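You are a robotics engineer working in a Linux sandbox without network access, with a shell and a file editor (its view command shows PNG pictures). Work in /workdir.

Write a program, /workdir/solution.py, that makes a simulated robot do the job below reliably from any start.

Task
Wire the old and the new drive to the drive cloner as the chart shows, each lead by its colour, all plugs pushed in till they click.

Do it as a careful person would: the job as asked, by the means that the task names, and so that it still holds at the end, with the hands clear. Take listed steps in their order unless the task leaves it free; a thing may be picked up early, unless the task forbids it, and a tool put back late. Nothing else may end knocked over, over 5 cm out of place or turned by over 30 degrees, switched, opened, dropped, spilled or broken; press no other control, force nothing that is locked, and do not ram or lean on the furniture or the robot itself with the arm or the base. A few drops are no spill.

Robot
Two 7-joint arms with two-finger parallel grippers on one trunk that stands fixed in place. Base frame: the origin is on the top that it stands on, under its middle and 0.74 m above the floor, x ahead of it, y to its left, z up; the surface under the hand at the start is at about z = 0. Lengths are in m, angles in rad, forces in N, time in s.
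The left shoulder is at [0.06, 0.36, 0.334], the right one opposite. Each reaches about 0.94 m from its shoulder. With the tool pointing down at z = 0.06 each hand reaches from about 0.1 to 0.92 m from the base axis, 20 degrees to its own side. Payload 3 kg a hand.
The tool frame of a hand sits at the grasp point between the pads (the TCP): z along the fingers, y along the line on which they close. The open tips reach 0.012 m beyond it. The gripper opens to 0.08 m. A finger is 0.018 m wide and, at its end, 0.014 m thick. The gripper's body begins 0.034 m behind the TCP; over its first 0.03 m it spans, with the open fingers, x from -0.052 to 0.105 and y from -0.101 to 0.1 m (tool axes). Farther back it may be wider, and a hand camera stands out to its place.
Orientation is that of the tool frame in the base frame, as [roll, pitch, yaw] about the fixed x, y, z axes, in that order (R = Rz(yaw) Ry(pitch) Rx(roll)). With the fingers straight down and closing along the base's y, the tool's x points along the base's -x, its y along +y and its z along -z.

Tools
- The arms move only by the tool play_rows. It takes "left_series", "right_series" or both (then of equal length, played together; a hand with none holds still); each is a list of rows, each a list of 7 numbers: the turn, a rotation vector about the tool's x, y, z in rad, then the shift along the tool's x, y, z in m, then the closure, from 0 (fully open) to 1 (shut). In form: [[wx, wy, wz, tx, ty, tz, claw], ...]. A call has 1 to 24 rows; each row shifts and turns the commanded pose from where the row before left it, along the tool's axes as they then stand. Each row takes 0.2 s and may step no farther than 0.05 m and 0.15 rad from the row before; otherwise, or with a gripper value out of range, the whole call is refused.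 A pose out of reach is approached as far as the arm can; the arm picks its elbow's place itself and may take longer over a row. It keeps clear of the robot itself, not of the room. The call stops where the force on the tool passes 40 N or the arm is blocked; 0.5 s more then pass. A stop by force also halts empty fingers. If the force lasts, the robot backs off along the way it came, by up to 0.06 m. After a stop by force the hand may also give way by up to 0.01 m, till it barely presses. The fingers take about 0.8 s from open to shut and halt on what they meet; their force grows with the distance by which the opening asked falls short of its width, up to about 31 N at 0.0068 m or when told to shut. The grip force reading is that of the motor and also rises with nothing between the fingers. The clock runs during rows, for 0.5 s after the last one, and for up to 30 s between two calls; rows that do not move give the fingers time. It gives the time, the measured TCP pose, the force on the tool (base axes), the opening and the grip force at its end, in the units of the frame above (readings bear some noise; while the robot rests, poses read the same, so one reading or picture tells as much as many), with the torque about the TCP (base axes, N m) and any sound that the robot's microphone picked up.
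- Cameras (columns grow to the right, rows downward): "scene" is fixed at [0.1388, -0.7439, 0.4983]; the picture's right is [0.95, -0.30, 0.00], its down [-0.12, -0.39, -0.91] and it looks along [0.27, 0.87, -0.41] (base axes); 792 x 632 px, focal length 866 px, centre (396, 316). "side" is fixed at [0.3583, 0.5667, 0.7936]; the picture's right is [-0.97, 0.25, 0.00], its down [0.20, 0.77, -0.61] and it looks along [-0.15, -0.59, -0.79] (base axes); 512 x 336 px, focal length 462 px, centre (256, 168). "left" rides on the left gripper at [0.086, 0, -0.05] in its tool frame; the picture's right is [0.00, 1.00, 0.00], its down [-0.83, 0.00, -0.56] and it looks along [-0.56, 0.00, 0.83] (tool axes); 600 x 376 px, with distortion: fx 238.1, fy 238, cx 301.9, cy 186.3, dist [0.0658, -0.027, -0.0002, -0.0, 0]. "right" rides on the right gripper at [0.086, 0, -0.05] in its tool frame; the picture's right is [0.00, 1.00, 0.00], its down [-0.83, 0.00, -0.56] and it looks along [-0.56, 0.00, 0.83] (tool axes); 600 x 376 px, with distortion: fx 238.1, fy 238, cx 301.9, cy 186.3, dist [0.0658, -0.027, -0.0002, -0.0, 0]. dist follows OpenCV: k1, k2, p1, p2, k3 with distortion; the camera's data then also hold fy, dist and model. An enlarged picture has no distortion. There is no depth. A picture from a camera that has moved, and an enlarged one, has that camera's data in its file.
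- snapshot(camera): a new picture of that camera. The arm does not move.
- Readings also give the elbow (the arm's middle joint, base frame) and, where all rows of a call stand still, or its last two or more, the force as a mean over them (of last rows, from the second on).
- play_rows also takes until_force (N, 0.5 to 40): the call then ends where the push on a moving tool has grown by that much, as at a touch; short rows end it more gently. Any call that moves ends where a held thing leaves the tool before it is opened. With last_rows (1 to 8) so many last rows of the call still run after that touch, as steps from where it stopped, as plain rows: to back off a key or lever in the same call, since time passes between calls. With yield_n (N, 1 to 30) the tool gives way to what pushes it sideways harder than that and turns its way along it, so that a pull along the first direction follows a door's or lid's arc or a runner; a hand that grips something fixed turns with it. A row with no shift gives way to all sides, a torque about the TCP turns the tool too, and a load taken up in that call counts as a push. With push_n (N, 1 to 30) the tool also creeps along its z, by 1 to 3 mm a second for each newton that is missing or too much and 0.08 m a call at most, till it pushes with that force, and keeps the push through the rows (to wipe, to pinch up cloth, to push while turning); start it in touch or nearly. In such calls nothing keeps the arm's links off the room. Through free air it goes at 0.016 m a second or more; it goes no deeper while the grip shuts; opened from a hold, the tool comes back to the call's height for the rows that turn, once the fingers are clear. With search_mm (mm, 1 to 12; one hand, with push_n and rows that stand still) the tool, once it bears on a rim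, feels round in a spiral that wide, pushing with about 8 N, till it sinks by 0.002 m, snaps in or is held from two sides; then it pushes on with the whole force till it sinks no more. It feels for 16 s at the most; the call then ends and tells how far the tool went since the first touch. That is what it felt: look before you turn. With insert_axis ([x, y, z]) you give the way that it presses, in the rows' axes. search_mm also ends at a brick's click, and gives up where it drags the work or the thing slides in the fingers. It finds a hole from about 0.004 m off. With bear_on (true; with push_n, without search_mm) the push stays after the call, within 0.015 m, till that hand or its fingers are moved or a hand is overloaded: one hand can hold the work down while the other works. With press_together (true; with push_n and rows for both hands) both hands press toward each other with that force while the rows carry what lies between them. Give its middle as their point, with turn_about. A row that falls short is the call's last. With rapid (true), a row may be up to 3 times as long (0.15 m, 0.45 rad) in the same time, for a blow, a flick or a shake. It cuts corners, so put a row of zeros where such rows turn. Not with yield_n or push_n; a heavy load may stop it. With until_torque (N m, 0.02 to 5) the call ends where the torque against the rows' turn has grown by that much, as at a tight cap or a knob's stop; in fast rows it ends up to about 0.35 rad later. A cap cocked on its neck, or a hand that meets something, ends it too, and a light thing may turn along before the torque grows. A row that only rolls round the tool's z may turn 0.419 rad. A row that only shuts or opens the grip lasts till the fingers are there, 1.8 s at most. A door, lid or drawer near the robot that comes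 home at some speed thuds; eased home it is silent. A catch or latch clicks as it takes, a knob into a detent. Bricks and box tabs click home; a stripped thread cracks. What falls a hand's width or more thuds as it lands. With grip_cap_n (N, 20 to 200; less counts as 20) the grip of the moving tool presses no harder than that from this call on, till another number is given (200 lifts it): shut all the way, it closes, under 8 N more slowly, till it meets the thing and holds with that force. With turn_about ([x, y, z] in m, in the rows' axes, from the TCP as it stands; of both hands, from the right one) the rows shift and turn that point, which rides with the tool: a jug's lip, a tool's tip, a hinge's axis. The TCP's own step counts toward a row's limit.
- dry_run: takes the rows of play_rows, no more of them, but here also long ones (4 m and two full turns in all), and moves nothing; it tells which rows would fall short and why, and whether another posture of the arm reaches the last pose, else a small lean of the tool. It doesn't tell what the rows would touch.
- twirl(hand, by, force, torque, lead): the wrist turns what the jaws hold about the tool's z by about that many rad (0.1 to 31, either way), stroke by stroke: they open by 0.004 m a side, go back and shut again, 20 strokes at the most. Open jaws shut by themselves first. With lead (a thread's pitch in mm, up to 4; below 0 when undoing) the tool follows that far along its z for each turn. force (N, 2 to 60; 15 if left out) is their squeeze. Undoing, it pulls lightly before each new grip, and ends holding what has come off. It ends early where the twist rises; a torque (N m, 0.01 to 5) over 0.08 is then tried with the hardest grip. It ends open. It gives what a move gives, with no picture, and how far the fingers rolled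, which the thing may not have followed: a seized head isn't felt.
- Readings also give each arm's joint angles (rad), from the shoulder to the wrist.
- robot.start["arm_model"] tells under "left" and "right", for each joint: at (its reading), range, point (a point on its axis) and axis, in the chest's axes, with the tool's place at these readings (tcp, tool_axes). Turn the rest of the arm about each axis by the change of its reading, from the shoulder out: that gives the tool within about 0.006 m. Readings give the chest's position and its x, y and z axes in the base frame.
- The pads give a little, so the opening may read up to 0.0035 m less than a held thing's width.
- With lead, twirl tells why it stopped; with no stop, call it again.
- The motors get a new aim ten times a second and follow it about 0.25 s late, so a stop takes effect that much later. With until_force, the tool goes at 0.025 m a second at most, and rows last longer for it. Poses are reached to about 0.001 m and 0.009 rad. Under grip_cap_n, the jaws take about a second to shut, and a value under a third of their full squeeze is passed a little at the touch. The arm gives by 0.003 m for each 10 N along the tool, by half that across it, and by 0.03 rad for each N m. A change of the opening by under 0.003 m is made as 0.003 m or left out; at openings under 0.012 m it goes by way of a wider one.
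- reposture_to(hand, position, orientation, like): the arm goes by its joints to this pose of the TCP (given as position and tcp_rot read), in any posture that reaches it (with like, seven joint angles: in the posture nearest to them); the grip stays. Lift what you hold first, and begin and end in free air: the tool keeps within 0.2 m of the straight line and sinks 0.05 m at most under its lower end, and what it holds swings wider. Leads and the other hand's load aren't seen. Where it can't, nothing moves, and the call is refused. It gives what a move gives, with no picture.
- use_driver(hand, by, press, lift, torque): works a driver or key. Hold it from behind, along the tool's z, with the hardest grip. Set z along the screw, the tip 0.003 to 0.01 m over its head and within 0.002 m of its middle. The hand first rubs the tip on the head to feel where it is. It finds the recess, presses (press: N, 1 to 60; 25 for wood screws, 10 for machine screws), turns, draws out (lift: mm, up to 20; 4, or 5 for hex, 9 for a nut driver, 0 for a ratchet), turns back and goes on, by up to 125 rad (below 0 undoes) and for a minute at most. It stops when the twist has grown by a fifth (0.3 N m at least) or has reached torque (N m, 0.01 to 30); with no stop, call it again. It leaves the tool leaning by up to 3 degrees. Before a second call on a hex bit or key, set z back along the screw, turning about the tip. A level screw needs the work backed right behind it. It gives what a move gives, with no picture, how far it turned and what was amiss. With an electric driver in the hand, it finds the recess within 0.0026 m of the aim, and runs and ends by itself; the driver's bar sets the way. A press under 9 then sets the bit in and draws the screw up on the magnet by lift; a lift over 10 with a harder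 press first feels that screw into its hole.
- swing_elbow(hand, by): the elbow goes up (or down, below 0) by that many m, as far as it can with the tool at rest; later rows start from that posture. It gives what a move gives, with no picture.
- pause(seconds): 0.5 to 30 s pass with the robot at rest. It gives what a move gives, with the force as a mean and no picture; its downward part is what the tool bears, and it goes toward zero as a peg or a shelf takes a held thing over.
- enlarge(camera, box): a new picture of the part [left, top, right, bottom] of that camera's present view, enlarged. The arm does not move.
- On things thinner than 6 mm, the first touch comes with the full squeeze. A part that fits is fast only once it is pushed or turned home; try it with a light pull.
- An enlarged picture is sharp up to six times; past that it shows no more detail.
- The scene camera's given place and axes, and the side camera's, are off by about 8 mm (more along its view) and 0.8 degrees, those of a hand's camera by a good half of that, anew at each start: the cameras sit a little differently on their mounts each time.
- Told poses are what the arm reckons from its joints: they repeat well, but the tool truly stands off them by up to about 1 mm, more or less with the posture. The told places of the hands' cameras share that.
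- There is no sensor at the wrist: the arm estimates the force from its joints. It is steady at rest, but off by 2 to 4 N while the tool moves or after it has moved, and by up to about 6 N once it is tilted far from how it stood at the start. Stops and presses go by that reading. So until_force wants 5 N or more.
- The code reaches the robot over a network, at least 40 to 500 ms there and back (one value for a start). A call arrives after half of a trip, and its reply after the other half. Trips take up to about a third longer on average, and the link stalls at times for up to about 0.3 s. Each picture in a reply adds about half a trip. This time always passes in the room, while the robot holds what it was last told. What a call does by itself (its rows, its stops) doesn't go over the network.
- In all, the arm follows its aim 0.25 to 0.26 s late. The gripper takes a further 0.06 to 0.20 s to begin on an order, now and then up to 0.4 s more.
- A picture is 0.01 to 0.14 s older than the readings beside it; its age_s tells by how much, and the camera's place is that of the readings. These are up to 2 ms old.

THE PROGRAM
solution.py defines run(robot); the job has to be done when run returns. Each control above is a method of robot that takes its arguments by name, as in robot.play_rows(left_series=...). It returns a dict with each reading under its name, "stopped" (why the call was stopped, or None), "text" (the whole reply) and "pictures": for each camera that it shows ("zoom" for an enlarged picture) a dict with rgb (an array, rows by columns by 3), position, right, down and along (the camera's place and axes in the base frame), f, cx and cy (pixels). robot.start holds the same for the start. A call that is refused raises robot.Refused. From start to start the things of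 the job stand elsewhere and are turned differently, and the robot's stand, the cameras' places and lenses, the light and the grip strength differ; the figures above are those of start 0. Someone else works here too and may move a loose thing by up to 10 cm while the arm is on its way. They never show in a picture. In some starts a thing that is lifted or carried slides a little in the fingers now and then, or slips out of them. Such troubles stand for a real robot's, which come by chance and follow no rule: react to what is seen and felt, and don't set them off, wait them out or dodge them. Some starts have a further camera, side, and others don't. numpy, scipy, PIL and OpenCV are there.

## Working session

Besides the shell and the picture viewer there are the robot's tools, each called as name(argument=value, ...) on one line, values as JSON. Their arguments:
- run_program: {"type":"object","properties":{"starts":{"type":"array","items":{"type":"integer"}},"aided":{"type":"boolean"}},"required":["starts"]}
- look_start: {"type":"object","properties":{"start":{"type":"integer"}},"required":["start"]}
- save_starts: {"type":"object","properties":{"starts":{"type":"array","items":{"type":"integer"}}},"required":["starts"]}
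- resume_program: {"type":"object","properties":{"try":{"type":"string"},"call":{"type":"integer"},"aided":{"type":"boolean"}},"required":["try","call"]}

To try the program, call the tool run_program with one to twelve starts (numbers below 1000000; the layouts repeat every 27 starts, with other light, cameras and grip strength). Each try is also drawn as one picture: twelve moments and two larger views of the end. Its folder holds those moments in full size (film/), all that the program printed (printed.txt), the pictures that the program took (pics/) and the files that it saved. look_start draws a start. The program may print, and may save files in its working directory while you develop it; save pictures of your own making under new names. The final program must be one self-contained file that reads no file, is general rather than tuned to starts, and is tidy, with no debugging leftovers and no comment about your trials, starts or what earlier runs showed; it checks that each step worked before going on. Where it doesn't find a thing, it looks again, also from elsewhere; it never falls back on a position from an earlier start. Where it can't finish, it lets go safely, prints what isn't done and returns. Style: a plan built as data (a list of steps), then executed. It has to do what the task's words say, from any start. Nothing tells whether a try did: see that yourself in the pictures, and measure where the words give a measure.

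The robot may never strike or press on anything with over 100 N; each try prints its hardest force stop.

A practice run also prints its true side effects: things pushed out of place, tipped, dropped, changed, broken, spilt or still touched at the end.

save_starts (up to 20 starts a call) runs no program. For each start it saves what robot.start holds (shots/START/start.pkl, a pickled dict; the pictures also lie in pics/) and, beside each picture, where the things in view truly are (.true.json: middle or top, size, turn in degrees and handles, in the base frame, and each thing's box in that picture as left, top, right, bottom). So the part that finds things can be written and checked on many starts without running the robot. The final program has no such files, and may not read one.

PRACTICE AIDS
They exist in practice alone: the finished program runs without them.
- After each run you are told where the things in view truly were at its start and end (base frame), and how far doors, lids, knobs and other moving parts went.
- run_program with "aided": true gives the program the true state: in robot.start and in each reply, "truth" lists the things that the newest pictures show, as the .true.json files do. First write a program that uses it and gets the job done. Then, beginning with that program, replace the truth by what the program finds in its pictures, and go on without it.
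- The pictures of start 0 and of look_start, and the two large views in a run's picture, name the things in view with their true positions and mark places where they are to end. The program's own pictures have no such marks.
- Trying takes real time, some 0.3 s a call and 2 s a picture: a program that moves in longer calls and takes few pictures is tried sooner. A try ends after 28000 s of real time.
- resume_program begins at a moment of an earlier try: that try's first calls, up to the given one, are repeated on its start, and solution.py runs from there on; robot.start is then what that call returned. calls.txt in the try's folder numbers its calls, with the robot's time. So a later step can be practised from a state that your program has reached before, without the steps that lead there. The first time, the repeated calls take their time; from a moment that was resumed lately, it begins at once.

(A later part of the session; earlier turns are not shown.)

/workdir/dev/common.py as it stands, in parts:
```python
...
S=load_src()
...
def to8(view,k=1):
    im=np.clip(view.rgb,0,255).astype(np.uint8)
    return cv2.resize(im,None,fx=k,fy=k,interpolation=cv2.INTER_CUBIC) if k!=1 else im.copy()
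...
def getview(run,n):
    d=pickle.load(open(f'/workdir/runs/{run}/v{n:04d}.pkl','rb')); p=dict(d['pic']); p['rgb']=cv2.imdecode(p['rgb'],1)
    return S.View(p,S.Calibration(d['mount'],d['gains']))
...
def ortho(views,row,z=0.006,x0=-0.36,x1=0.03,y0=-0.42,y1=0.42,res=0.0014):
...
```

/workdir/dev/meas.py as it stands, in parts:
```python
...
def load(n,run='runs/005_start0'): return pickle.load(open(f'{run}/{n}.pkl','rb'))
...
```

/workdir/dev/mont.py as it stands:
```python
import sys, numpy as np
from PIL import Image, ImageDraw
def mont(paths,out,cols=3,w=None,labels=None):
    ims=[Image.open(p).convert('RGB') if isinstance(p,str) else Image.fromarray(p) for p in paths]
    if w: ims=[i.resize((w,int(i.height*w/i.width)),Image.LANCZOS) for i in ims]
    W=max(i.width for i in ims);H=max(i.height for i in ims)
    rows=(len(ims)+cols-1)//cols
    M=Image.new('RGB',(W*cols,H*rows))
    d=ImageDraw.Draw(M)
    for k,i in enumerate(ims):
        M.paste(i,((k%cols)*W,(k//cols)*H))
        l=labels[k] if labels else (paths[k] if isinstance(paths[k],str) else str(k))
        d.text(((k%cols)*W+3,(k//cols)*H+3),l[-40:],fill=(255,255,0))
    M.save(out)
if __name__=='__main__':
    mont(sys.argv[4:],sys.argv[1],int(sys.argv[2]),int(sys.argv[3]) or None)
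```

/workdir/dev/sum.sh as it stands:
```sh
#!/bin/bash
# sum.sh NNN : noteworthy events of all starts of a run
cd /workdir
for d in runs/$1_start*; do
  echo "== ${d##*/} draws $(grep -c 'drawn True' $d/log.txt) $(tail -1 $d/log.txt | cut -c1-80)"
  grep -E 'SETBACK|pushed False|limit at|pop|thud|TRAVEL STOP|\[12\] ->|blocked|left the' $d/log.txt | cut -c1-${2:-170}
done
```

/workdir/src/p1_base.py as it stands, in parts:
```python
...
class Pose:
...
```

run_program(starts=[4,5,6,7,10,12,15,16,18,19,21,22])

```text
start 4: the program ran to its end; ended at 771 s after 561 calls; force stops 0; side effects: none; picture: runs/017_start4/film.png
truly, at the start (base frame, m): yellow power lead middle [0.254, 0.071, 0.003]; yellow plug middle [0.35, 0.109, 0.005], turned -94.0 degrees; yellow plug middle [0.344, 0.019, 0.005], turned -94.0 degrees; red data lead middle [0.251, 0.249, 0.003]; red plug middle [0.352, 0.232, 0.005], turned -126.0 degrees; red plug middle [0.3, 0.158, 0.005], turned -126.0 degrees; blue data lead middle [0.192, -0.147, 0.004]; blue plug middle [0.294, -0.148, 0.005], turned -118.0 degrees; blue plug middle [0.255, -0.229, 0.005], turned -116.0 degrees; green power lead middle [0.219, -0.103, 0.003]; green plug middle [0.27, -0.014, 0.005], turned -56.0 degrees; green plug middle [0.322, -0.088, 0.005], turned -57.0 degrees; wiring chart middle [0.64, 0.018, 0.133], turned -88.0 degrees
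truly, at the end (base frame, m): yellow power lead middle [0.312, 0.121, 0.019]; yellow plug middle [0.402, 0.17, 0.036], turned -90.0 degrees; yellow plug middle [0.402, 0.072, 0.036], turned -90.0 degrees; red data lead middle [0.325, 0.13, 0.026]; red plug middle [0.402, 0.23, 0.036], turned -90.0 degrees; red plug middle [0.402, 0.025, 0.036], turned -90.0 degrees; blue data lead middle [0.324, -0.127, 0.024]; blue plug middle [0.402, -0.025, 0.037], turned -89.0 degrees; blue plug middle [0.402, -0.23, 0.036], turned -91.0 degrees; green power lead middle [0.312, -0.121, 0.022]; green plug middle [0.402, -0.072, 0.036], turned -90.0 degrees; green plug middle [0.402, -0.17, 0.036], turned -90.0 degrees; thumb nut middle [0.235, -0.696, 0.102], turned -90.0 degrees; thumb nut middle [0.195, -0.656, 0.102], turned -90.0 degrees; fan guard middle [0.215, -0.676, 0.091], turned -90.0 degrees; new filter middle [0.215, -0.676, 0.083], turned -90.0 degrees
All plugs are in.

start 5: the program ran to its end; ended at 631 s after 420 calls; force stops 0; side effects: none; picture: runs/017_start5/film.png
truly, at the start (base frame, m): yellow power lead middle [0.238, 0.007, 0.003]; yellow plug middle [0.322, 0.068, 0.005], turned -80.0 degrees; yellow plug middle [0.338, -0.021, 0.005], turned -80.0 degrees; red data lead middle [0.254, 0.201, 0.003]; red plug middle [0.357, 0.2, 0.005], turned -117.0 degrees; red plug middle [0.317, 0.119, 0.005], turned -117.0 degrees; blue data lead middle [0.288, -0.209, 0.003]; blue plug middle [0.39, -0.221, 0.005], turned -122.0 degrees; blue plug middle [0.341, -0.296, 0.005], turned -122.0 degrees; green power lead middle [0.264, -0.099, 0.003]; green plug middle [0.363, -0.079, 0.005], turned -99.0 degrees; green plug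 middle [0.348, -0.143, 0.005], turned -91.0 degrees; wiring chart middle [0.648, -0.003, 0.133], turned -90.0 degrees
truly, at the end (base frame, m): yellow power lead middle [0.312, 0.071, 0.019]; yellow plug middle [0.402, 0.12, 0.036], turned -90.0 degrees; yellow plug middle [0.402, 0.022, 0.036], turned -90.0 degrees; red data lead middle [0.325, 0.081, 0.026]; red plug middle [0.402, 0.18, 0.036], turned -90.0 degrees; red plug middle [0.402, -0.025, 0.037], turned -91.0 degrees; blue data lead middle [0.323, -0.177, 0.029]; blue plug middle [0.402, -0.075, 0.036], turned -89.0 degrees; blue plug middle [0.402, -0.28, 0.037], turned -90.0 degrees; green power lead middle [0.312, -0.17, 0.021]; green plug middle [0.402, -0.122, 0.036], turned -90.0 degrees; green plug middle [0.402, -0.22, 0.036], turned -91.0 degrees; thumb nut middle [0.235, -0.746, 0.102], turned -90.0 degrees; thumb nut middle [0.195, -0.706, 0.102], turned -90.0 degrees; fan guard middle [0.215, -0.726, 0.091], turned -90.0 degrees; new filter middle [0.215, -0.726, 0.083], turned -90.0 degrees
All plugs are in.

start 6: the program ran to its end; ended at 695 s after 376 calls; force stops 0; side effects: none; picture: runs/017_start6/film.png
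truly, at the start (base frame, m): yellow power lead middle [0.256, 0.019, 0.003]; yellow plug middle [0.339, 0.08, 0.005], turned -79.0 degrees; yellow plug middle [0.356, -0.008, 0.005], turned -79.0 degrees; red data lead middle [0.153, 0.177, 0.003]; red plug middle [0.249, 0.212, 0.005], turned -96.0 degrees; red plug middle [0.24, 0.122, 0.005], turned -96.0 degrees; blue data lead middle [0.273, -0.222, 0.003]; blue plug middle [0.369, -0.17, 0.005], turned -96.0 degrees; blue plug middle [0.36, -0.259, 0.005], turned -96.0 degrees; green power lead middle [0.188, -0.113, 0.003]; green plug middle [0.284, -0.077, 0.005], turned -95.0 degrees; green plug middle [0.276, -0.167, 0.005], turned -95.0 degrees; wiring chart middle [0.644, -0.05, 0.133], turned -90.0 degrees
truly, at the end (base frame, m): yellow power lead middle [0.312, 0.071, 0.019]; yellow plug middle [0.402, 0.12, 0.036], turned -90.0 degrees; yellow plug middle [0.402, 0.022, 0.036], turned -90.0 degrees; red data lead middle [0.325, 0.08, 0.027]; red plug middle [0.402, 0.18, 0.036], turned -90.0 degrees; red plug middle [0.402, -0.025, 0.036], turned -90.0 degrees; blue data lead middle [0.368, -0.199, 0.059]; blue plug middle [0.402, -0.076, 0.035], turned -86.0 degrees; blue plug middle [0.402, -0.28, 0.035], turned -89.0 degrees; green power lead middle [0.312, -0.171, 0.021]; green plug middle [0.402, -0.122, 0.036], turned -90.0 degrees; green plug middle [0.402, -0.22, 0.036], turned -90.0 degrees; thumb nut middle [0.235, -0.746, 0.102], turned -90.0 degrees; thumb nut middle [0.195, -0.706, 0.102], turned -90.0 degrees; fan guard middle [0.215, -0.726, 0.091], turned -90.0 degrees; new filter middle [0.215, -0.726, 0.083], turned -90.0 degrees
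All plugs are in.

start 7: the program ran to its end; ended at 672 s after 476 calls; force stops 0; side effects: none; picture: runs/017_start7/film.png
truly, at the start (base frame, m): yellow power lead middle [0.243, 0.044, 0.003]; yellow plug middle [0.343, 0.068, 0.005], turned -103.0 degrees; yellow plug middle [0.323, -0.02, 0.005], turned -103.0 degrees; red data lead middle [0.293, 0.168, 0.003]; red plug middle [0.376, 0.229, 0.005], turned -80.0 degrees; red plug middle [0.392, 0.14, 0.005], turned -80.0 degrees; blue data lead middle [0.285, -0.158, 0.003]; blue plug middle [0.388, -0.168, 0.005], turned -122.0 degrees; blue plug middle [0.34, -0.245, 0.005], turned -122.0 degrees; green power lead middle [0.248, -0.114, 0.004]; green plug middle [0.35, -0.103, 0.005], turned -109.0 degrees; green plug middle [0.32, -0.188, 0.005], turned -110.0 degrees; wiring chart middle [0.644, -0.05, 0.133], turned -90.0 degrees
truly, at the end (base frame, m): yellow power lead middle [0.312, 0.07, 0.02]; yellow plug middle [0.402, 0.12, 0.036], turned -89.0 degrees; yellow plug middle [0.402, 0.022, 0.036], turned -90.0 degrees; red data lead middle [0.324, 0.077, 0.027]; red plug middle [0.402, 0.179, 0.036], turned -88.0 degrees; red plug middle [0.402, -0.025, 0.036], turned -90.0 degrees; blue data lead middle [0.324, -0.177, 0.026]; blue plug middle [0.402, -0.075, 0.036], turned -90.0 degrees; blue plug middle [0.402, -0.28, 0.036], turned -91.0 degrees; green power lead middle [0.312, -0.17, 0.019]; green plug middle [0.402, -0.122, 0.036], turned -90.0 degrees; green plug middle [0.402, -0.22, 0.036], turned -90.0 degrees; thumb nut middle [0.235, -0.746, 0.102], turned -90.0 degrees; thumb nut middle [0.195, -0.706, 0.102], turned -90.0 degrees; fan guard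 middle [0.215, -0.726, 0.091], turned -90.0 degrees; new filter middle [0.215, -0.726, 0.083], turned -90.0 degrees
All plugs are in.

start 10: the program ran to its end; ended at 674 s after 469 calls; force stops 0; side effects: none; picture: runs/017_start10/film.png
truly, at the start (base frame, m): yellow power lead middle [0.277, 0.057, 0.003]; yellow plug middle [0.37, 0.102, 0.005], turned -90.0 degrees; yellow plug middle [0.37, 0.012, 0.005], turned -90.0 degrees; red data lead middle [0.231, 0.233, 0.003]; red plug middle [0.312, 0.295, 0.005], turned -78.0 degrees; red plug middle [0.331, 0.207, 0.005], turned -78.0 degrees; blue data lead middle [0.276, -0.176, 0.006]; blue plug middle [0.356, -0.109, 0.005], turned -77.0 degrees; blue plug middle [0.375, -0.197, 0.005], turned -77.0 degrees; green power lead middle [0.196, -0.091, 0.003]; green plug middle [0.288, -0.044, 0.005], turned -88.0 degrees; green plug middle [0.29, -0.133, 0.005], turned -88.0 degrees; wiring chart middle [0.646, -0.001, 0.133], turned -90.0 degrees
truly, at the end (base frame, m): yellow power lead middle [0.312, 0.121, 0.02]; yellow plug middle [0.402, 0.17, 0.036], turned -90.0 degrees; yellow plug middle [0.402, 0.072, 0.037], turned -89.0 degrees; red data lead middle [0.325, 0.128, 0.027]; red plug middle [0.402, 0.229, 0.036], turned -87.0 degrees; red plug middle [0.402, 0.025, 0.037], turned -90.0 degrees; blue data lead middle [0.325, -0.129, 0.024]; blue plug middle [0.402, -0.025, 0.036], turned -89.0 degrees; blue plug middle [0.402, -0.23, 0.036], turned -91.0 degrees; green power lead middle [0.311, -0.12, 0.027]; green plug middle [0.402, -0.072, 0.036], turned -90.0 degrees; green plug middle [0.402, -0.17, 0.037], turned -91.0 degrees; thumb nut middle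 [0.235, -0.696, 0.102], turned -90.0 degrees; thumb nut middle [0.195, -0.656, 0.102], turned -90.0 degrees; fan guard middle [0.215, -0.676, 0.091], turned -90.0 degrees; new filter middle [0.215, -0.676, 0.083], turned -90.0 degrees
All plugs are in.

start 12: the program ran to its end; ended at 671 s after 459 calls; force stops 0; side effects: none; picture: runs/017_start12/film.png
truly, at the start (base frame, m): yellow power lead middle [0.276, -0.015, 0.003]; yellow plug middle [0.348, 0.06, 0.005], turned -70.0 degrees; yellow plug middle [0.379, -0.025, 0.005], turned -70.0 degrees; red data lead middle [0.258, 0.163, 0.003]; red plug middle [0.341, 0.224, 0.005], turned -79.0 degrees; red plug middle [0.358, 0.136, 0.005], turned -79.0 degrees; blue data lead middle [0.271, -0.194, 0.003]; blue plug middle [0.366, -0.153, 0.005], turned -92.0 degrees; blue plug middle [0.362, -0.243, 0.005], turned -92.0 degrees; green power lead middle [0.21, -0.099, 0.003]; green plug middle [0.313, -0.091, 0.005], turned -111.0 degrees; green plug middle [0.28, -0.175, 0.006], turned -111.0 degrees; wiring chart middle [0.647, -0.043, 0.133], turned -89.0 degrees
truly, at the end (base frame, m): yellow power lead middle [0.312, 0.071, 0.02]; yellow plug middle [0.402, 0.12, 0.036], turned -90.0 degrees; yellow plug middle [0.402, 0.022, 0.036], turned -90.0 degrees; red data lead middle [0.325, 0.079, 0.027]; red plug middle [0.402, 0.18, 0.036], turned -89.0 degrees; red plug middle [0.402, -0.025, 0.036], turned -90.0 degrees; blue data lead middle [0.324, -0.177, 0.022]; blue plug middle [0.402, -0.075, 0.036], turned -88.0 degrees; blue plug middle [0.402, -0.279, 0.036], turned -92.0 degrees; green power lead middle [0.312, -0.17, 0.021]; green plug middle [0.402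, -0.122, 0.036], turned -90.0 degrees; green plug middle [0.402, -0.22, 0.036], turned -90.0 degrees; thumb nut middle [0.235, -0.746, 0.102], turned -90.0 degrees; thumb nut middle [0.195, -0.706, 0.102], turned -90.0 degrees; fan guard middle [0.215, -0.726, 0.091], turned -90.0 degrees; new filter middle [0.215, -0.726, 0.083], turned -90.0 degrees
All plugs are in.

start 15: the program ran to its end; ended at 790 s after 545 calls; force stops 0; side effects: none; picture: runs/017_start15/film.png
truly, at the start (base frame, m): yellow power lead middle [0.21, 0.058, 0.004]; yellow plug middle [0.313, 0.054, 0.006], turned -118.0 degrees; yellow plug middle [0.269, -0.026, 0.006], turned -118.0 degrees; red data lead middle [0.291, 0.042, 0.003]; red plug middle [0.356, 0.121, 0.005], turned -65.0 degrees; red plug middle [0.394, 0.04, 0.005], turned -65.0 degrees; blue data lead middle [0.263, -0.233, 0.003]; blue plug middle [0.365, -0.239, 0.005], turned -119.0 degrees; blue plug middle [0.321, -0.318, 0.005], turned -119.0 degrees; green power lead middle [0.252, -0.049, 0.003]; green plug middle [0.351, -0.02, 0.005], turned -97.0 degrees; green plug middle [0.335, -0.109, 0.005], turned -100.0 degrees; wiring chart middle [0.644, -0.05, 0.133], turned -90.0 degrees
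truly, at the end (base frame, m): yellow power lead middle [0.312, 0.073, 0.018]; yellow plug middle [0.402, 0.12, 0.035], turned -90.0 degrees; yellow plug middle [0.402, 0.022, 0.036], turned -90.0 degrees; red data lead middle [0.324, 0.074, 0.027]; red plug middle [0.402, 0.18, 0.037], turned -89.0 degrees; red plug middle [0.402, -0.025, 0.036], turned -91.0 degrees; blue data lead middle [0.323, -0.178, 0.028]; blue plug middle [0.402, -0.076, 0.037], turned -88.0 degrees; blue plug middle [0.402, -0.28, 0.036], turned -90.0 degrees; green power lead middle [0.312, -0.171, 0.021]; green plug middle [0.402, -0.122, 0.036], turned -90.0 degrees; green plug middle [0.402, -0.22, 0.036], turned -90.0 degrees; thumb nut middle [0.235, -0.746, 0.102], turned -90.0 degrees; thumb nut middle [0.195, -0.706, 0.102], turned -90.0 degrees; fan guard middle [0.215, -0.726, 0.091], turned -90.0 degrees; new filter middle [0.215, -0.726, 0.083], turned -90.0 degrees
All plugs are in.

start 16: the program ran to its end; ended at 558 s after 389 calls; force stops 0; side effects: none; picture: runs/017_start16/film.png
truly, at the start (base frame, m): yellow power lead middle [0.222, 0.027, 0.003]; yellow plug middle [0.313, 0.078, 0.005], turned -81.0 degrees; yellow plug middle [0.315, -0.002, 0.005], turned -80.0 degrees; red data lead middle [0.148, 0.194, 0.003]; red plug middle [0.25, 0.182, 0.005], turned -122.0 degrees; red plug middle [0.202, 0.106, 0.005], turned -122.0 degrees; blue data lead middle [0.268, -0.15, 0.003]; blue plug middle [0.368, -0.172, 0.005], turned -128.0 degrees; blue plug middle [0.313, -0.243, 0.005], turned -128.0 degrees; green power lead middle [0.202, -0.082, 0.004]; green plug middle [0.297, -0.064, 0.005], turned -107.0 degrees; green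 plug middle [0.286, -0.149, 0.005], turned -106.0 degrees; wiring chart middle [0.64, -0.032, 0.133], turned -90.0 degrees; leaflet middle [0.494, -0.75, 0.133], turned -90.0 degrees
truly, at the end (base frame, m): yellow power lead middle [0.312, 0.071, 0.019]; yellow plug middle [0.402, 0.12, 0.036], turned -90.0 degrees; yellow plug middle [0.402, 0.022, 0.036], turned -90.0 degrees; red data lead middle [0.324, 0.077, 0.027]; red plug middle [0.402, 0.18, 0.036], turned -89.0 degrees; red plug middle [0.402, -0.025, 0.037], turned -90.0 degrees; blue data lead middle [0.326, -0.174, 0.022]; blue plug middle [0.402, -0.075, 0.036], turned -89.0 degrees; blue plug middle [0.402, -0.279, 0.036], turned -92.0 degrees; green power lead middle [0.312, -0.174, 0.019]; green plug middle [0.402, -0.122, 0.036], turned -90.0 degrees; green plug middle [0.403, -0.22, 0.036], turned -90.0 degrees; thumb nut middle [0.235, -0.746, 0.102], turned -90.0 degrees; thumb nut middle [0.195, -0.706, 0.102], turned -90.0 degrees; fan guard middle [0.215, -0.726, 0.091], turned -90.0 degrees; new filter middle [0.215, -0.726, 0.083], turned -90.0 degrees
All plugs are in.

start 18: the program ran to its end; ended at 840 s after 552 calls; force stops 0; side effects: none; picture: runs/017_start18/film.png
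truly, at the start (base frame, m): yellow power lead middle [0.208, 0.063, 0.003]; yellow plug middle [0.286, 0.13, 0.005], turned -75.0 degrees; yellow plug middle [0.309, 0.043, 0.005], turned -75.0 degrees; red data lead middle [0.294, 0.204, 0.003]; red plug middle [0.394, 0.228, 0.005], turned -103.0 degrees; red plug middle [0.374, 0.14, 0.005], turned -103.0 degrees; blue data lead middle [0.278, -0.212, 0.003]; blue plug middle [0.38, -0.2, 0.005], turned -109.0 degrees; blue plug middle [0.351, -0.285, 0.005], turned -109.0 degrees; green power lead middle [0.275, -0.014, 0.003]; green plug middle [0.368, 0.04, 0.005], turned -92.0 degrees; green plug middle [0.364, -0.05, 0.005], turned -92.0 degrees; wiring chart middle [0.646, -0.016, 0.133], turned -89.0 degrees
truly, at the end (base frame, m): yellow power lead middle [0.311, 0.121, 0.022]; yellow plug middle [0.402, 0.17, 0.036], turned -90.0 degrees; yellow plug middle [0.402, 0.072, 0.036], turned -90.0 degrees; red data lead middle [0.324, 0.127, 0.023]; red plug middle [0.402, 0.23, 0.036], turned -89.0 degrees; red plug middle [0.402, 0.025, 0.036], turned -91.0 degrees; blue data lead middle [0.325, -0.13, 0.026]; blue plug middle [0.402, -0.025, 0.037], turned -90.0 degrees; blue plug middle [0.402, -0.229, 0.036], turned -92.0 degrees; green power lead middle [0.314, -0.133, 0.019]; green plug middle [0.402, -0.072, 0.036], turned -90.0 degrees; green plug middle [0.402, -0.17, 0.036], turned -90.0 degrees; thumb nut middle [0.235, -0.696, 0.102], turned -90.0 degrees; thumb nut middle [0.195, -0.656, 0.102], turned -90.0 degrees; fan guard middle [0.215, -0.676, 0.091], turned -90.0 degrees; new filter middle [0.215, -0.676, 0.083], turned -90.0 degrees
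All plugs are in.

start 19: the program ran to its end; ended at 838 s after 569 calls; force stops 0; side effects: none; picture: runs/017_start19/film.png
truly, at the start (base frame, m): yellow power lead middle [0.228, 0.04, 0.003]; yellow plug middle [0.325, 0.076, 0.005], turned -95.0 degrees; yellow plug middle [0.317, -0.014, 0.005], turned -95.0 degrees; red data lead middle [0.293, 0.232, 0.003]; red plug middle [0.384, 0.282, 0.005], turned -87.0 degrees; red plug middle [0.388, 0.192, 0.005], turned -87.0 degrees; blue data lead middle [0.265, -0.335, 0.003]; blue plug middle [0.335, -0.26, 0.005], turned -69.0 degrees; blue plug middle [0.367, -0.344, 0.005], turned -69.0 degrees; green power lead middle [0.201, -0.16, 0.003]; green plug middle [0.252, -0.071, 0.005], turned -55.0 degrees; green plug middle [0.303, -0.144, 0.005], turned -55.0 degrees; wiring chart middle [0.643, -0.053, 0.133], turned -90.0 degrees
truly, at the end (base frame, m): yellow power lead middle [0.312, 0.071, 0.02]; yellow plug middle [0.402, 0.12, 0.036], turned -90.0 degrees; yellow plug middle [0.402, 0.022, 0.036], turned -90.0 degrees; red data lead middle [0.324, 0.08, 0.027]; red plug middle [0.402, 0.18, 0.036], turned -88.0 degrees; red plug middle [0.402, -0.025, 0.037], turned -92.0 degrees; blue data lead middle [0.327, -0.182, 0.027]; blue plug middle [0.402, -0.075, 0.037], turned -90.0 degrees; blue plug middle [0.402, -0.28, 0.036], turned -91.0 degrees; green power lead middle [0.312, -0.17, 0.018]; green plug middle [0.401, -0.122, 0.035], turned -89.0 degrees; green plug middle [0.402, -0.22, 0.036], turned -90.0 degrees; thumb nut middle [0.235, -0.746, 0.102], turned -90.0 degrees; thumb nut middle [0.195, -0.706, 0.102], turned -90.0 degrees; fan guard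 middle [0.215, -0.726, 0.091], turned -90.0 degrees; new filter middle [0.215, -0.726, 0.083], turned -90.0 degrees
All plugs are in.

start 21: the program ran to its end; ended at 647 s after 401 calls; force stops 0; side effects: none; picture: runs/017_start21/film.png
truly, at the start (base frame, m): yellow power lead middle [0.281, 0.034, 0.003]; yellow plug middle [0.378, 0.067, 0.005], turned -97.0 degrees; yellow plug middle [0.367, -0.023, 0.005], turned -97.0 degrees; red data lead middle [0.164, 0.191, 0.003]; red plug middle [0.266, 0.198, 0.005], turned -112.0 degrees; red plug middle [0.233, 0.114, 0.005], turned -112.0 degrees; blue data lead middle [0.273, -0.221, 0.003]; blue plug middle [0.376, -0.22, 0.005], turned -115.0 degrees; blue plug middle [0.338, -0.301, 0.005], turned -115.0 degrees; green power lead middle [0.178, -0.083, 0.003]; green plug middle [0.276, -0.051, 0.005], turned -97.0 degrees; green plug middle [0.264, -0.14, 0.005], turned -97.0 degrees; wiring chart middle [0.637, -0.065, 0.133], turned -91.0 degrees; red scrap tray middle [0.23, -0.565, 0.013], turned -90.0 degrees
truly, at the end (base frame, m): yellow power lead middle [0.312, 0.071, 0.02]; yellow plug middle [0.402, 0.12, 0.036], turned -90.0 degrees; yellow plug middle [0.402, 0.022, 0.036], turned -90.0 degrees; red data lead middle [0.325, 0.08, 0.027]; red plug middle [0.402, 0.18, 0.036], turned -90.0 degrees; red plug middle [0.402, -0.025, 0.036], turned -90.0 degrees; blue data lead middle [0.324, -0.177, 0.023]; blue plug middle [0.402, -0.075, 0.036], turned -89.0 degrees; blue plug middle [0.402, -0.28, 0.036], turned -91.0 degrees; green power lead middle [0.312, -0.171, 0.022]; green plug middle [0.402, -0.122, 0.036], turned -90.0 degrees; green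 plug middle [0.402, -0.22, 0.036], turned -90.0 degrees; thumb nut middle [0.235, -0.746, 0.102], turned -90.0 degrees; thumb nut middle [0.195, -0.706, 0.102], turned -90.0 degrees; fan guard middle [0.215, -0.726, 0.091], turned -90.0 degrees; new filter middle [0.215, -0.726, 0.083], turned -90.0 degrees
All plugs are in.

start 22: the program ran to its end; ended at 735 s after 478 calls; force stops 1, the hardest at 49 N; side effects: none; picture: runs/017_start22/film.png
truly, at the start (base frame, m): yellow power lead middle [0.239, 0.023, 0.003]; yellow plug middle [0.333, 0.066, 0.005], turned -92.0 degrees; yellow plug middle [0.33, -0.024, 0.005], turned -92.0 degrees; red data lead middle [0.252, 0.144, 0.003]; red plug middle [0.325, 0.216, 0.005], turned -71.0 degrees; red plug middle [0.354, 0.131, 0.005], turned -71.0 degrees; blue data lead middle [0.303, -0.389, 0.003]; blue plug middle [0.363, -0.305, 0.005], turned -61.0 degrees; blue plug middle [0.406, -0.384, 0.005], turned -61.0 degrees; green power lead middle [0.202, -0.068, 0.003]; green plug middle [0.304, -0.082, 0.005], turned -123.0 degrees; green plug middle [0.254, -0.157, 0.005], turned -123.0 degrees; wiring chart middle [0.644, -0.05, 0.133], turned -90.0 degrees
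truly, at the end (base frame, m): yellow power lead middle [0.312, 0.071, 0.019]; yellow plug middle [0.402, 0.12, 0.036], turned -89.0 degrees; yellow plug middle [0.402, 0.022, 0.036], turned -90.0 degrees; red data lead middle [0.325, 0.08, 0.027]; red plug middle [0.402, -0.025, 0.037], turned -90.0 degrees; blue data lead middle [0.322, -0.18, 0.028]; blue plug middle [0.401, -0.076, 0.037], turned -85.0 degrees; blue plug middle [0.402, -0.28, 0.036], turned -91.0 degrees; green power lead middle [0.373, -0.113, 0.056]; green plug middle [0.401, -0.12, 0.036], turned -96.0 degrees; green plug middle [0.401, -0.218, 0.037], turned -95.0 degrees; thumb nut middle [0.235, -0.746, 0.102], turned -90.0 degrees; thumb nut middle [0.195, -0.706, 0.102], turned -90.0 degrees; fan guard middle [0.215, -0.726, 0.091], turned -90.0 degrees; new filter middle [0.215, -0.726, 0.083], turned -90.0 degrees; new fan middle [0.215, -0.726, 0.069], turned -90.0 degrees
All plugs are in.
```

```bash
cd /workdir && cp -r src old/src_v5; dev/sum.sh 017 190; ls runs/017_start22/film | head -20
```

```text
== 017_start10 draws 6 [469 t=674] PRINT All plugs are in.
== 017_start12 draws 5 [459 t=671] PRINT All plugs are in.
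== 017_start15 draws 9 [545 t=790] PRINT All plugs are in.
== 017_start16 draws 3 [389 t=558] PRINT All plugs are in.
== 017_start18 draws 9 [552 t=840] PRINT All plugs are in.
== 017_start19 draws 9 [569 t=838] PRINT All plugs are in.
[433 t=650]   play left [] -> None thud [226.2, -117.5, 159.5] F [0.3, 1.0, 2.4] w 0.08 []
[479 t=714]   play left [12] -> row 7 (left hand): TOUCH None [275.8, -96.9, 27.6] F [5.1, -0.7, 1.1] w 0.016 []
[479 t=714] SETBACK in draw_out the left arm stopped in row 7 (left hand): the force on the tool changed by as much as was asked; the commanded pose now lies on the row's line, as far along 
== 017_start21 draws 3 [401 t=647] PRINT All plugs are in.
== 017_start22 draws 6 [478 t=735] PRINT All plugs are in.
[447 t=698]   play left [] -> row 2 (left hand): the force on the tool passed its limit at 49 N (the readings are from after the stop) None [392.1, -80.0, 117.4] F [-0.4, -0.1, 0.3] w 0.0374
== 017_start4 draws 4 [561 t=771] PRINT All plugs are in.
[285 t=375] SETBACK in connect_end a blue plug is not seen
[297 t=388] SETBACK in connect_end a blue plug is not seen
[314 t=412] SETBACK in take the blue plug is no longer where it was seen
[332 t=441] SETBACK in take the blue plug is no longer where it was seen
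[350 t=469] SETBACK in take the blue plug is no longer where it was seen
[363 t=484] SETBACK in connect_end a blue plug is not seen
[375 t=497] SETBACK in connect_end a blue plug is not seen
[390 t=519] SETBACK in take the blue plug is no longer where it was seen
[412 t=555] SETBACK in take the fingers come down on something beside the blue plug
== 017_start5 draws 4 [420 t=631] PRINT All plugs are in.
== 017_start6 draws 2 [376 t=695] PRINT All plugs are in.
== 017_start7 draws 6 [476 t=672] PRINT All plugs are in.
00_0s.png
01_25s.png
02_60s.png
03_84s.png
04_124s.png
05_161s.png
06_235s.png
07_295s.png
08_415s.png
09_512s.png
10_669s.png
11_735s.png
```

View /workdir/runs/017_start22/film.png

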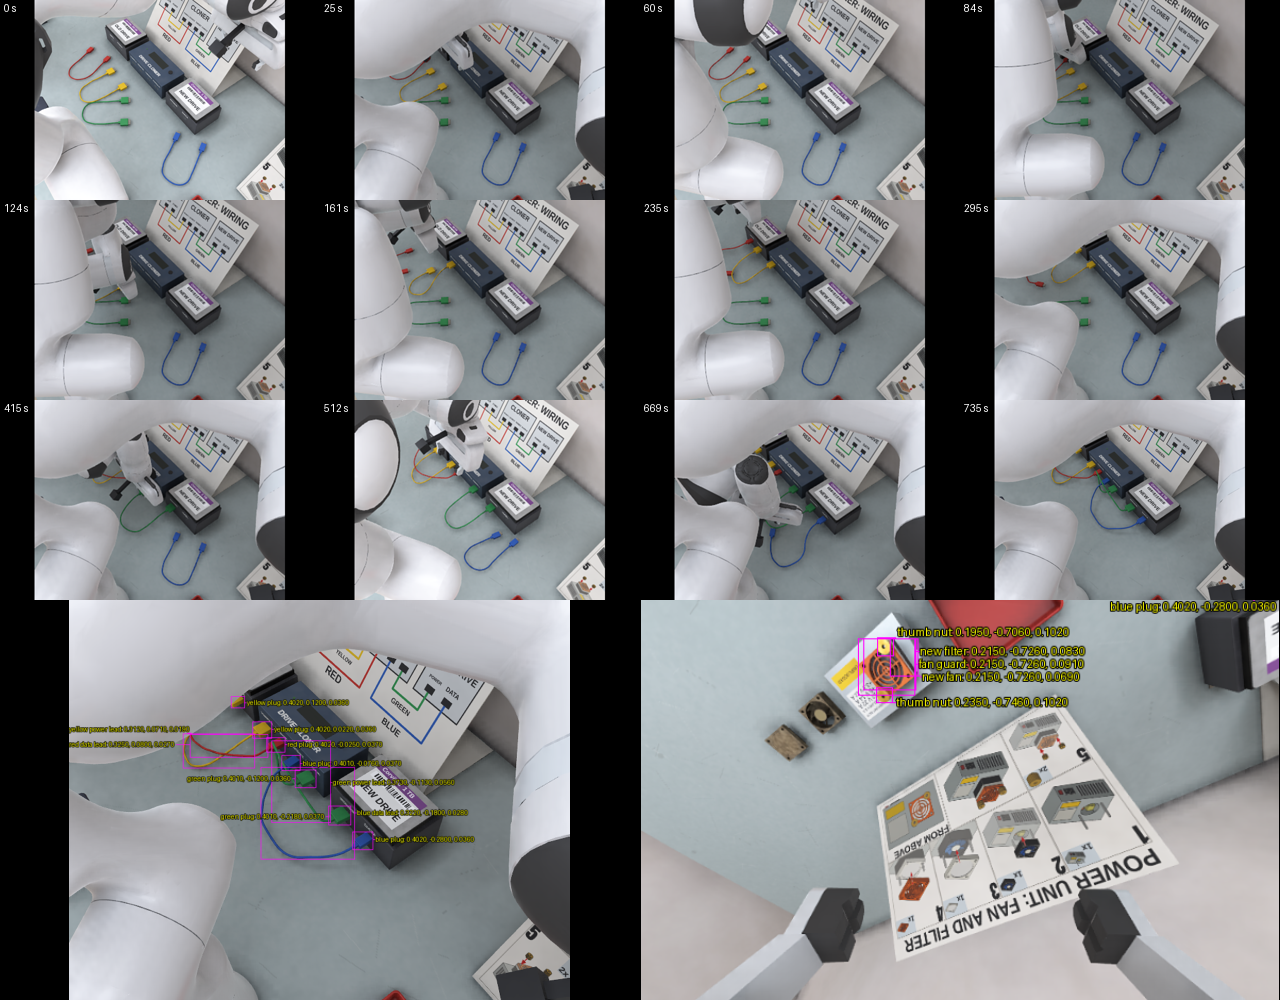

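```bash
cd /workdir && grep -v '\]        ' runs/017_start22/log.txt | cut -c1-200 | awk -F'[[ ]' '($2>=428)' | grep -v survey; sed -n '440,456p' runs/017_start22/calls.txt | cut -c1-150; cd dev; python - <<'E'
from common import *
fs=sorted(glob.glob('/workdir/runs/017_start22/fit*.jpg'))[-9:]
ims=[cv2.imread(f)[...,::-1] for f in fs]
mont([cv2.resize(i,(450,282)) for i in ims[:8]],'m1.png',4,None,[f[-8:-4] for f in fs])
E
```

```text
[430 t=662]   ways [(4, 'unease 0.000 clash 0.5', 'left')] awkward []
[430 t=662] PLUG into 4
[430 t=662] take left blue [255.8, -205.9, 5.8] yaw 47 pitch 5 roll 2 m0.95 tool [253.1, -208.8, 13.3] yaw 41 lean 9 clash 0.5 cost 0.8 slack 0.000 strain 0.010
[433 t=669]   fit 433 blue [255.4, -206.2, 5.1] yaw 47 pitch 0 roll -0 m1.00 moved [-0.5, 0.1, -0.7]
[437 t=676]   took w 0.016 [252.6, -209.1, 13.4] yaw 40 lean 9 [1.653, 0.757, -0.38, 1.927, 0.22, 0.581, 1.869]
[440 t=688]   fit 440 blue [384.0, -74.5, 35.5] yaw -1 pitch 0 roll -1 m0.95 moved [1.1, -0.1, -0.3]
[440 t=688]   hold [-3.7, -0.1, 9.2] pitch -8.3 rim None
[443 t=694]   play left [30, 4] -> row 5 (left hand): SANK snap [397.8, -75.1, 44.8] F [-1.3, 1.1, -0.3] w 0.016 [[0.006, -0.0002, 0.0004]]
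[443 t=694]   pushed True short [0.8, -0.3, -0.1]
[446 t=697]   fit 446 blue [402.9, -75.4, 36.4] yaw 0 pitch -4 roll 0 m1.00 moved [1.1, -0.6, 0.2]
[447 t=698]   play left [] -> row 2 (left hand): the force on the tool passed its limit at 49 N (the readings are from after the stop) None [392.1, -80.0, 117.4] F [-0.4, -0.1, 0.3] w 0.0374 []
[450 t=701]   fit 450 red [401.9, 179.9, 36.3] yaw 1 pitch 0 roll -0 m1.00 moved [0.6, -0.1, 0.1]
[454 t=707]   fit 454 yellow [401.3, 120.1, 36.3] yaw 1 pitch -1 roll -1 m1.00 moved [-0.1, 0.1, 0.2]
[458 t=711]   fit 458 yellow [401.5, 22.2, 36.4] yaw 0 pitch -0 roll -0 m1.00 moved [-0.0, 0.1, 0.1]
[462 t=715]   fit 462 red [402.1, -25.1, 36.3] yaw 1 pitch -2 roll -0 m1.00 moved [0.5, -0.2, 0.2]
[466 t=718]   fit 466 green [400.1, -120.3, 36.1] yaw -6 pitch 0 roll 0 m0.81 moved [-1.8, 1.6, 0.0]
[470 t=722]   fit 470 green [401.4, -218.5, 36.5] yaw -5 pitch -4 roll 1 m1.00 moved [-0.6, 1.4, 0.2]
[474 t=726]   fit 474 blue [401.8, -279.8, 36.7] yaw -1 pitch -0 roll 0 m1.00 moved [-0.1, -0.0, 0.1]
[478 t=735] PRINT All plugs are in.
440 689.9 s play_rows
441 694.4 s play_rows
442 695.6 s play_rows
443 696.9 s play_rows
444 697.0 s enlarge
445 698.3 s play_rows
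446 700.1 s reposture_to
447 701.2 s play_rows
448 701.4 s enlarge
449 703.4 s play_rows
450 705.9 s reposture_to
451 706.9 s play_rows
452 707.1 s enlarge
453 708.3 s play_rows
454 709.7 s reposture_to
455 710.7 s play_rows
456 710.9 s enlarge
```

View /workdir/dev/m1.png

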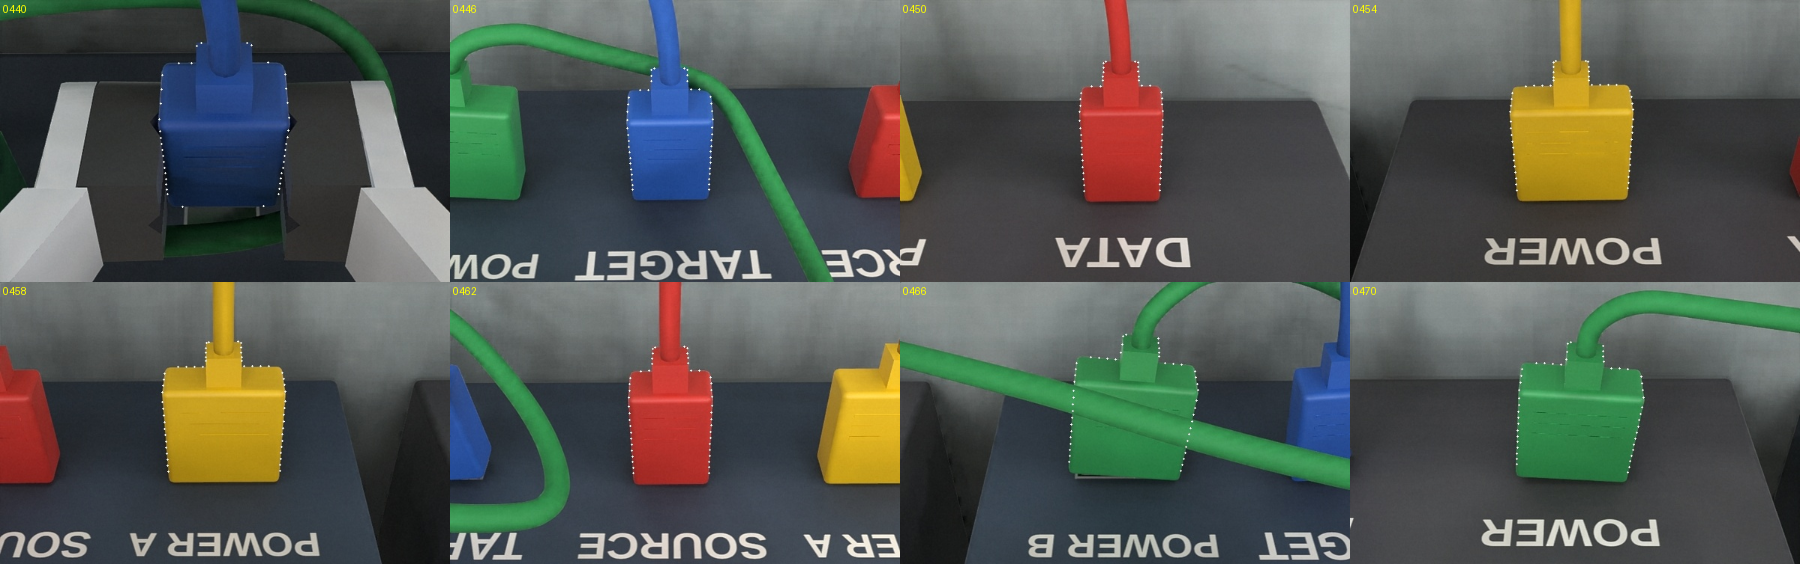

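```bash
cd /workdir/dev && cat > pick.py <<'E'
"""pick.py run:n ... : surveys from above, or close fit pictures (run:fN)"""
from common import *
ims=[];labs=[]
for a in sys.argv[1:]:
    run,n=a.split(':'); run=run.replace('_','_start')
    if n[0]=='f': im=cv2.imread(f'/workdir/runs/{run}/fit{int(n[1:]):04d}.jpg')[...,::-1]
    elif n[0]=='v': im=to8(getview(run,int(n[1:])))
    else:
        d=pickle.load(open(f'/workdir/runs/{run}/s{int(n):04d}.pkl','rb'))
        im=ortho([getview(run,k) for k in d['views']],S.Pose(*d['row']),x0=-0.32,res=0.0015)
    c=np.zeros((290,460,3),np.uint8); k=min(460/im.shape[1],290/im.shape[0]); im=cv2.resize(im,None,fx=k,fy=k,interpolation=cv2.INTER_AREA)[:290,:460]; c[:im.shape[0],:im.shape[1]]=im
    ims.append(c); labs.append(a)
mont(ims,'/workdir/dev/m1.png',4,None,labs)
E
cd ..; F() { grep -v '\]        ' runs/$1/log.txt | cut -c1-165 | awk -F'[[ ]' "(\$2>=$2 && \$2<=$3)" | grep -E "$4"; }; F 017_start6 200 340 'take|fit|####'; echo; F 017_start4 240 440 'take|fit|SETB|drawn|PLUG'; echo; F 017_start19 395 500 'take|SETB|drawn|PLUG|thud|took'
```

```text
[208 t=378] #### order ['yellow', 'red', 'blue', 'green'] blue
[208 t=378] take left blue [370.7, -169.7, 5.2] yaw -5 pitch 1 roll 6 m0.99 tool [340.8, -167.3, 12.5] yaw -0 lean -0 clash 0.0 cost 0.6 slack 0.010 strain 0.000
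[211 t=386]   fit 211 blue [369.6, -169.9, 5.5] yaw -6 pitch 0 roll -0 m1.00 moved [-1.0, -0.3, 0.3]
[234 t=426] take left blue [358.2, -259.3, 5.8] yaw 12 pitch -0 roll 3 m1.00 tool [354.3, -260.1, 13.3] yaw 12 lean 4 clash 0.0 cost 0.0 slack 0.000 strain 0.000
[237 t=434]   fit 237 blue [357.0, -259.2, 5.9] yaw 12 pitch -0 roll -0 m1.00 moved [-1.2, 0.3, 0.1]
[245 t=449]   fit 245 blue [385.4, -280.6, 36.4] yaw -0 pitch 1 roll 0 m0.95 moved [0.9, -0.2, -0.3]
[252 t=462]   fit 252 blue [403.8, -280.4, 36.7] yaw 0 pitch -1 roll 0 m1.00 moved [0.0, 0.1, 0.2]
[265 t=481] take left blue [335.9, -188.9, 4.9] yaw 20 pitch 1 roll 3 m0.96 tool [332.2, -190.3, 13.3] yaw 20 lean 5 clash 0.0 cost 0.0 slack 0.000 strain 0.000
[268 t=490]   fit 268 blue [335.1, -188.7, 5.4] yaw 20 pitch 1 roll 3 m1.00 moved [-0.6, 0.5, 0.5]
[276 t=509]   fit 276 blue [384.7, -74.9, 36.4] yaw -0 pitch -1 roll 0 m1.00 moved [0.6, -0.1, 0.2]
[283 t=522]   fit 283 blue [403.8, -75.1, 36.6] yaw 0 pitch -1 roll -0 m1.00 moved [0.7, 0.0, 0.2]
[296 t=541] #### order ['yellow', 'red', 'blue', 'green'] green
[296 t=541] take left green [277.4, -167.0, 4.5] yaw -4 pitch 0 roll 3 m0.95 tool [273.4, -166.7, 13.3] yaw -4 lean 4 clash 0.0 cost 0.0 slack 0.000 strain 0.000
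[299 t=550]   fit 299 green [276.9, -167.1, 5.4] yaw -5 pitch -0 roll 0 m1.00 moved [-0.5, -0.0, 0.9]
[306 t=567]   fit 306 green [384.3, -220.9, 37.2] yaw -0 pitch 0 roll 0 m0.93 moved [-0.2, -0.3, 0.4]
[311 t=580]   fit 311 green [403.1, -220.3, 36.8] yaw -0 pitch -2 roll -1 m1.00 moved [-0.4, 0.0, 0.2]
[326 t=607] take right green [295.8, -75.6, 5.3] yaw 51 pitch 4 roll -2 m0.98 tool [293.3, -78.7, 13.3] yaw 51 lean 8 clash 0.0 cost 0.0 slack 0.000 strain 0.000
[329 t=613]   fit 329 green [293.8, -75.4, 4.9] yaw 51 pitch 0 roll -0 m1.00 moved [-1.2, 1.7, -0.3]
[337 t=631]   fit 337 green [381.7, -121.5, 36.0] yaw -0 pitch -1 roll 0 m0.95 moved [-0.5, -0.5, 0.0]

[242 t=319]   fit 242 red [382.8, 25.3, 36.9] yaw 1 pitch -1 roll 0 m0.75 moved [-0.6, -0.3, 0.1]
[248 t=327]   fit 248 red [402.0, 24.9, 36.6] yaw -0 pitch 1 roll 0 m1.00 moved [0.0, -0.0, 0.2]
[261 t=341] take left green [322.4, -88.3, 5.4] yaw 33 pitch 1 roll 4 m0.98 tool [319.1, -90.4, 13.3] yaw 33 lean 5 clash 0.0 cost 0.0 slack 0.000 strain 0.000
[264 t=347]   fit 264 green [322.0, -88.5, 5.1] yaw 32 pitch 1 roll -0 m1.00 moved [-0.5, 0.1, -0.4]
[272 t=363]   drawn True [248.9, -159.8, 94.9] yaw 0 lean 5
[285 t=375] SETBACK in connect_end a blue plug is not seen
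[297 t=388] SETBACK in connect_end a blue plug is not seen
[311 t=406] take right blue [240.7, -161.8, 5.7] yaw 172 pitch 3 roll 9 m0.50 tool [242.6, -162.1, 17.0] yaw 179 lean 7 clash 43.0 cost 44.0 slack 0.000 strain 0.002
[314 t=412]   fit 314 blue [240.7, -161.8, 5.6] yaw 174 pitch 1 roll 12 m0.11 moved [-0.1, 0.0, -0.1]
[314 t=412] SETBACK in take the blue plug is no longer where it was seen
[329 t=436] take left blue [239.5, -229.0, 5.3] yaw -157 pitch 11 roll -7 m0.39 tool [241.3, -228.2, 17.0] yaw -164 lean 10 clash 10.9 cost 11.4 slack 0.000 strain 0
[332 t=441]   fit 332 blue [246.1, -227.1, 3.9] yaw -156 pitch 10 roll 1 m0.15 moved [-7.0, 0.8, -0.1]
[332 t=441] SETBACK in take the blue plug is no longer where it was seen
[347 t=463] take right blue [240.3, -161.4, 5.8] yaw 173 pitch 3 roll 4 m0.46 tool [242.2, -161.6, 17.0] yaw 180 lean 7 clash 53.1 cost 54.2 slack 0.000 strain 0.003
[350 t=469]   fit 350 blue [240.4, -162.6, 5.7] yaw 170 pitch -0 roll 7 m0.22 moved [-0.3, 1.2, -0.1]
[350 t=469] SETBACK in take the blue plug is no longer where it was seen
[363 t=484] SETBACK in connect_end a blue plug is not seen
[375 t=497] SETBACK in connect_end a blue plug is not seen
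[387 t=510] take right blue [240.4, -160.9, 5.0] yaw 171 pitch 2 roll 7 m0.46 tool [242.4, -161.2, 17.0] yaw 178 lean 6 clash 54.8 cost 55.8 slack 0.000 strain 0.004
[390 t=519]   fit 390 blue [240.3, -162.2, 5.1] yaw 171 pitch 2 roll 7 m0.18 moved [-0.1, 1.3, -0.0]
[390 t=519] SETBACK in take the blue plug is no longer where it was seen
[405 t=543] take left blue [239.7, -162.0, 0.1] yaw -5 pitch 2 roll 28 m0.49 tool [231.7, -161.3, 17.0] yaw -5 lean 6 clash 34.9 cost 35.4 slack 0.000 strain 0.000
[408 t=548]   fit 408 blue [242.6, -161.3, -0.1] yaw -8 pitch 11 roll 17 m0.76 moved [2.8, 0.7, -0.6]
[412 t=555] SETBACK in take the fingers come down on something beside the blue plug
[426 t=568] PLUG into 7
[426 t=568] take left blue [253.1, -227.2, 5.9] yaw -0 pitch 2 roll 5 m0.96 tool [249.1, -227.2, 13.3] yaw -0 lean 6 clash 0.0 cost 0.0 slack 0.000 strain 0.000
[429 t=575]   fit 429 blue [252.9, -227.6, 5.3] yaw -2 pitch 0 roll -0 m1.00 moved [-0.3, -0.4, -0.5]
[436 t=590]   fit 436 blue [382.9, -230.4, 36.0] yaw 0 pitch 0 roll -2 m0.95 moved [0.2, -0.2, 0.1]

[399 t=592]   took w 0.016 [298.8, -314.6, 13.6] yaw 9 lean 5 [0.695, 1.161, 0.752, 1.386, -0.983, 0.972, 1.876]
[420 t=624] take left blue [259.3, -206.0, 4.3] yaw 38 pitch 0 roll -0 m0.95 tool [256.2, -208.5, 13.3] yaw 38 lean 4 clash 1.8 cost 1.8 slack 0.000 strain 0.002
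[427 t=638]   took w 0.016 [256.0, -207.2, 13.7] yaw 38 lean 4 [1.478, 0.71, -0.222, 1.962, 0.152, 0.511, 1.836]
[432 t=648]   drawn True [226.3, -117.7, 94.8] yaw -0 lean 4
[433 t=650]   play left [] -> None thud [226.2, -117.5, 159.5] F [0.3, 1.0, 2.4] w 0.08 []
[445 t=662] take left blue [262.4, -131.0, 5.3] yaw 33 pitch 2 roll 10 m0.95 tool [259.0, -133.1, 17.0] yaw 33 lean 6 clash 0.0 cost 0.3 slack 0.000 strain 0.000
[453 t=676]   took w 0.0157 [257.7, -133.4, 17.1] yaw 32 lean 6 [1.419, 0.572, -0.197, 2.229, -0.007, 0.374, 1.812]
[457 t=683]   drawn True [239.9, -112.8, 95.1] yaw 0 lean 6
[470 t=698] take left blue [284.6, -119.0, 5.5] yaw 25 pitch 2 roll 11 m0.85 tool [277.3, -122.4, 17.0] yaw 18 lean 6 clash 6.5 cost 7.2 slack 0.000 strain 0.000
[478 t=712]   took w 0.0157 [277.8, -123.7, 17.4] yaw 17 lean 6 [1.189, 0.557, -0.04, 2.244, -0.236, 0.344, 1.679]
[479 t=714] SETBACK in draw_out the left arm stopped in row 7 (left hand): the force on the tool changed by as much as was asked; the commanded pose now lies on the 
[497 t=734] take left blue [284.7, -118.2, 6.0] yaw 18 pitch 0 roll 11 m0.91 tool [251.7, -129.6, 12.5] yaw -3 lean -0 clash 5.0 cost 6.7 slack 0.015 strain 0.000
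```

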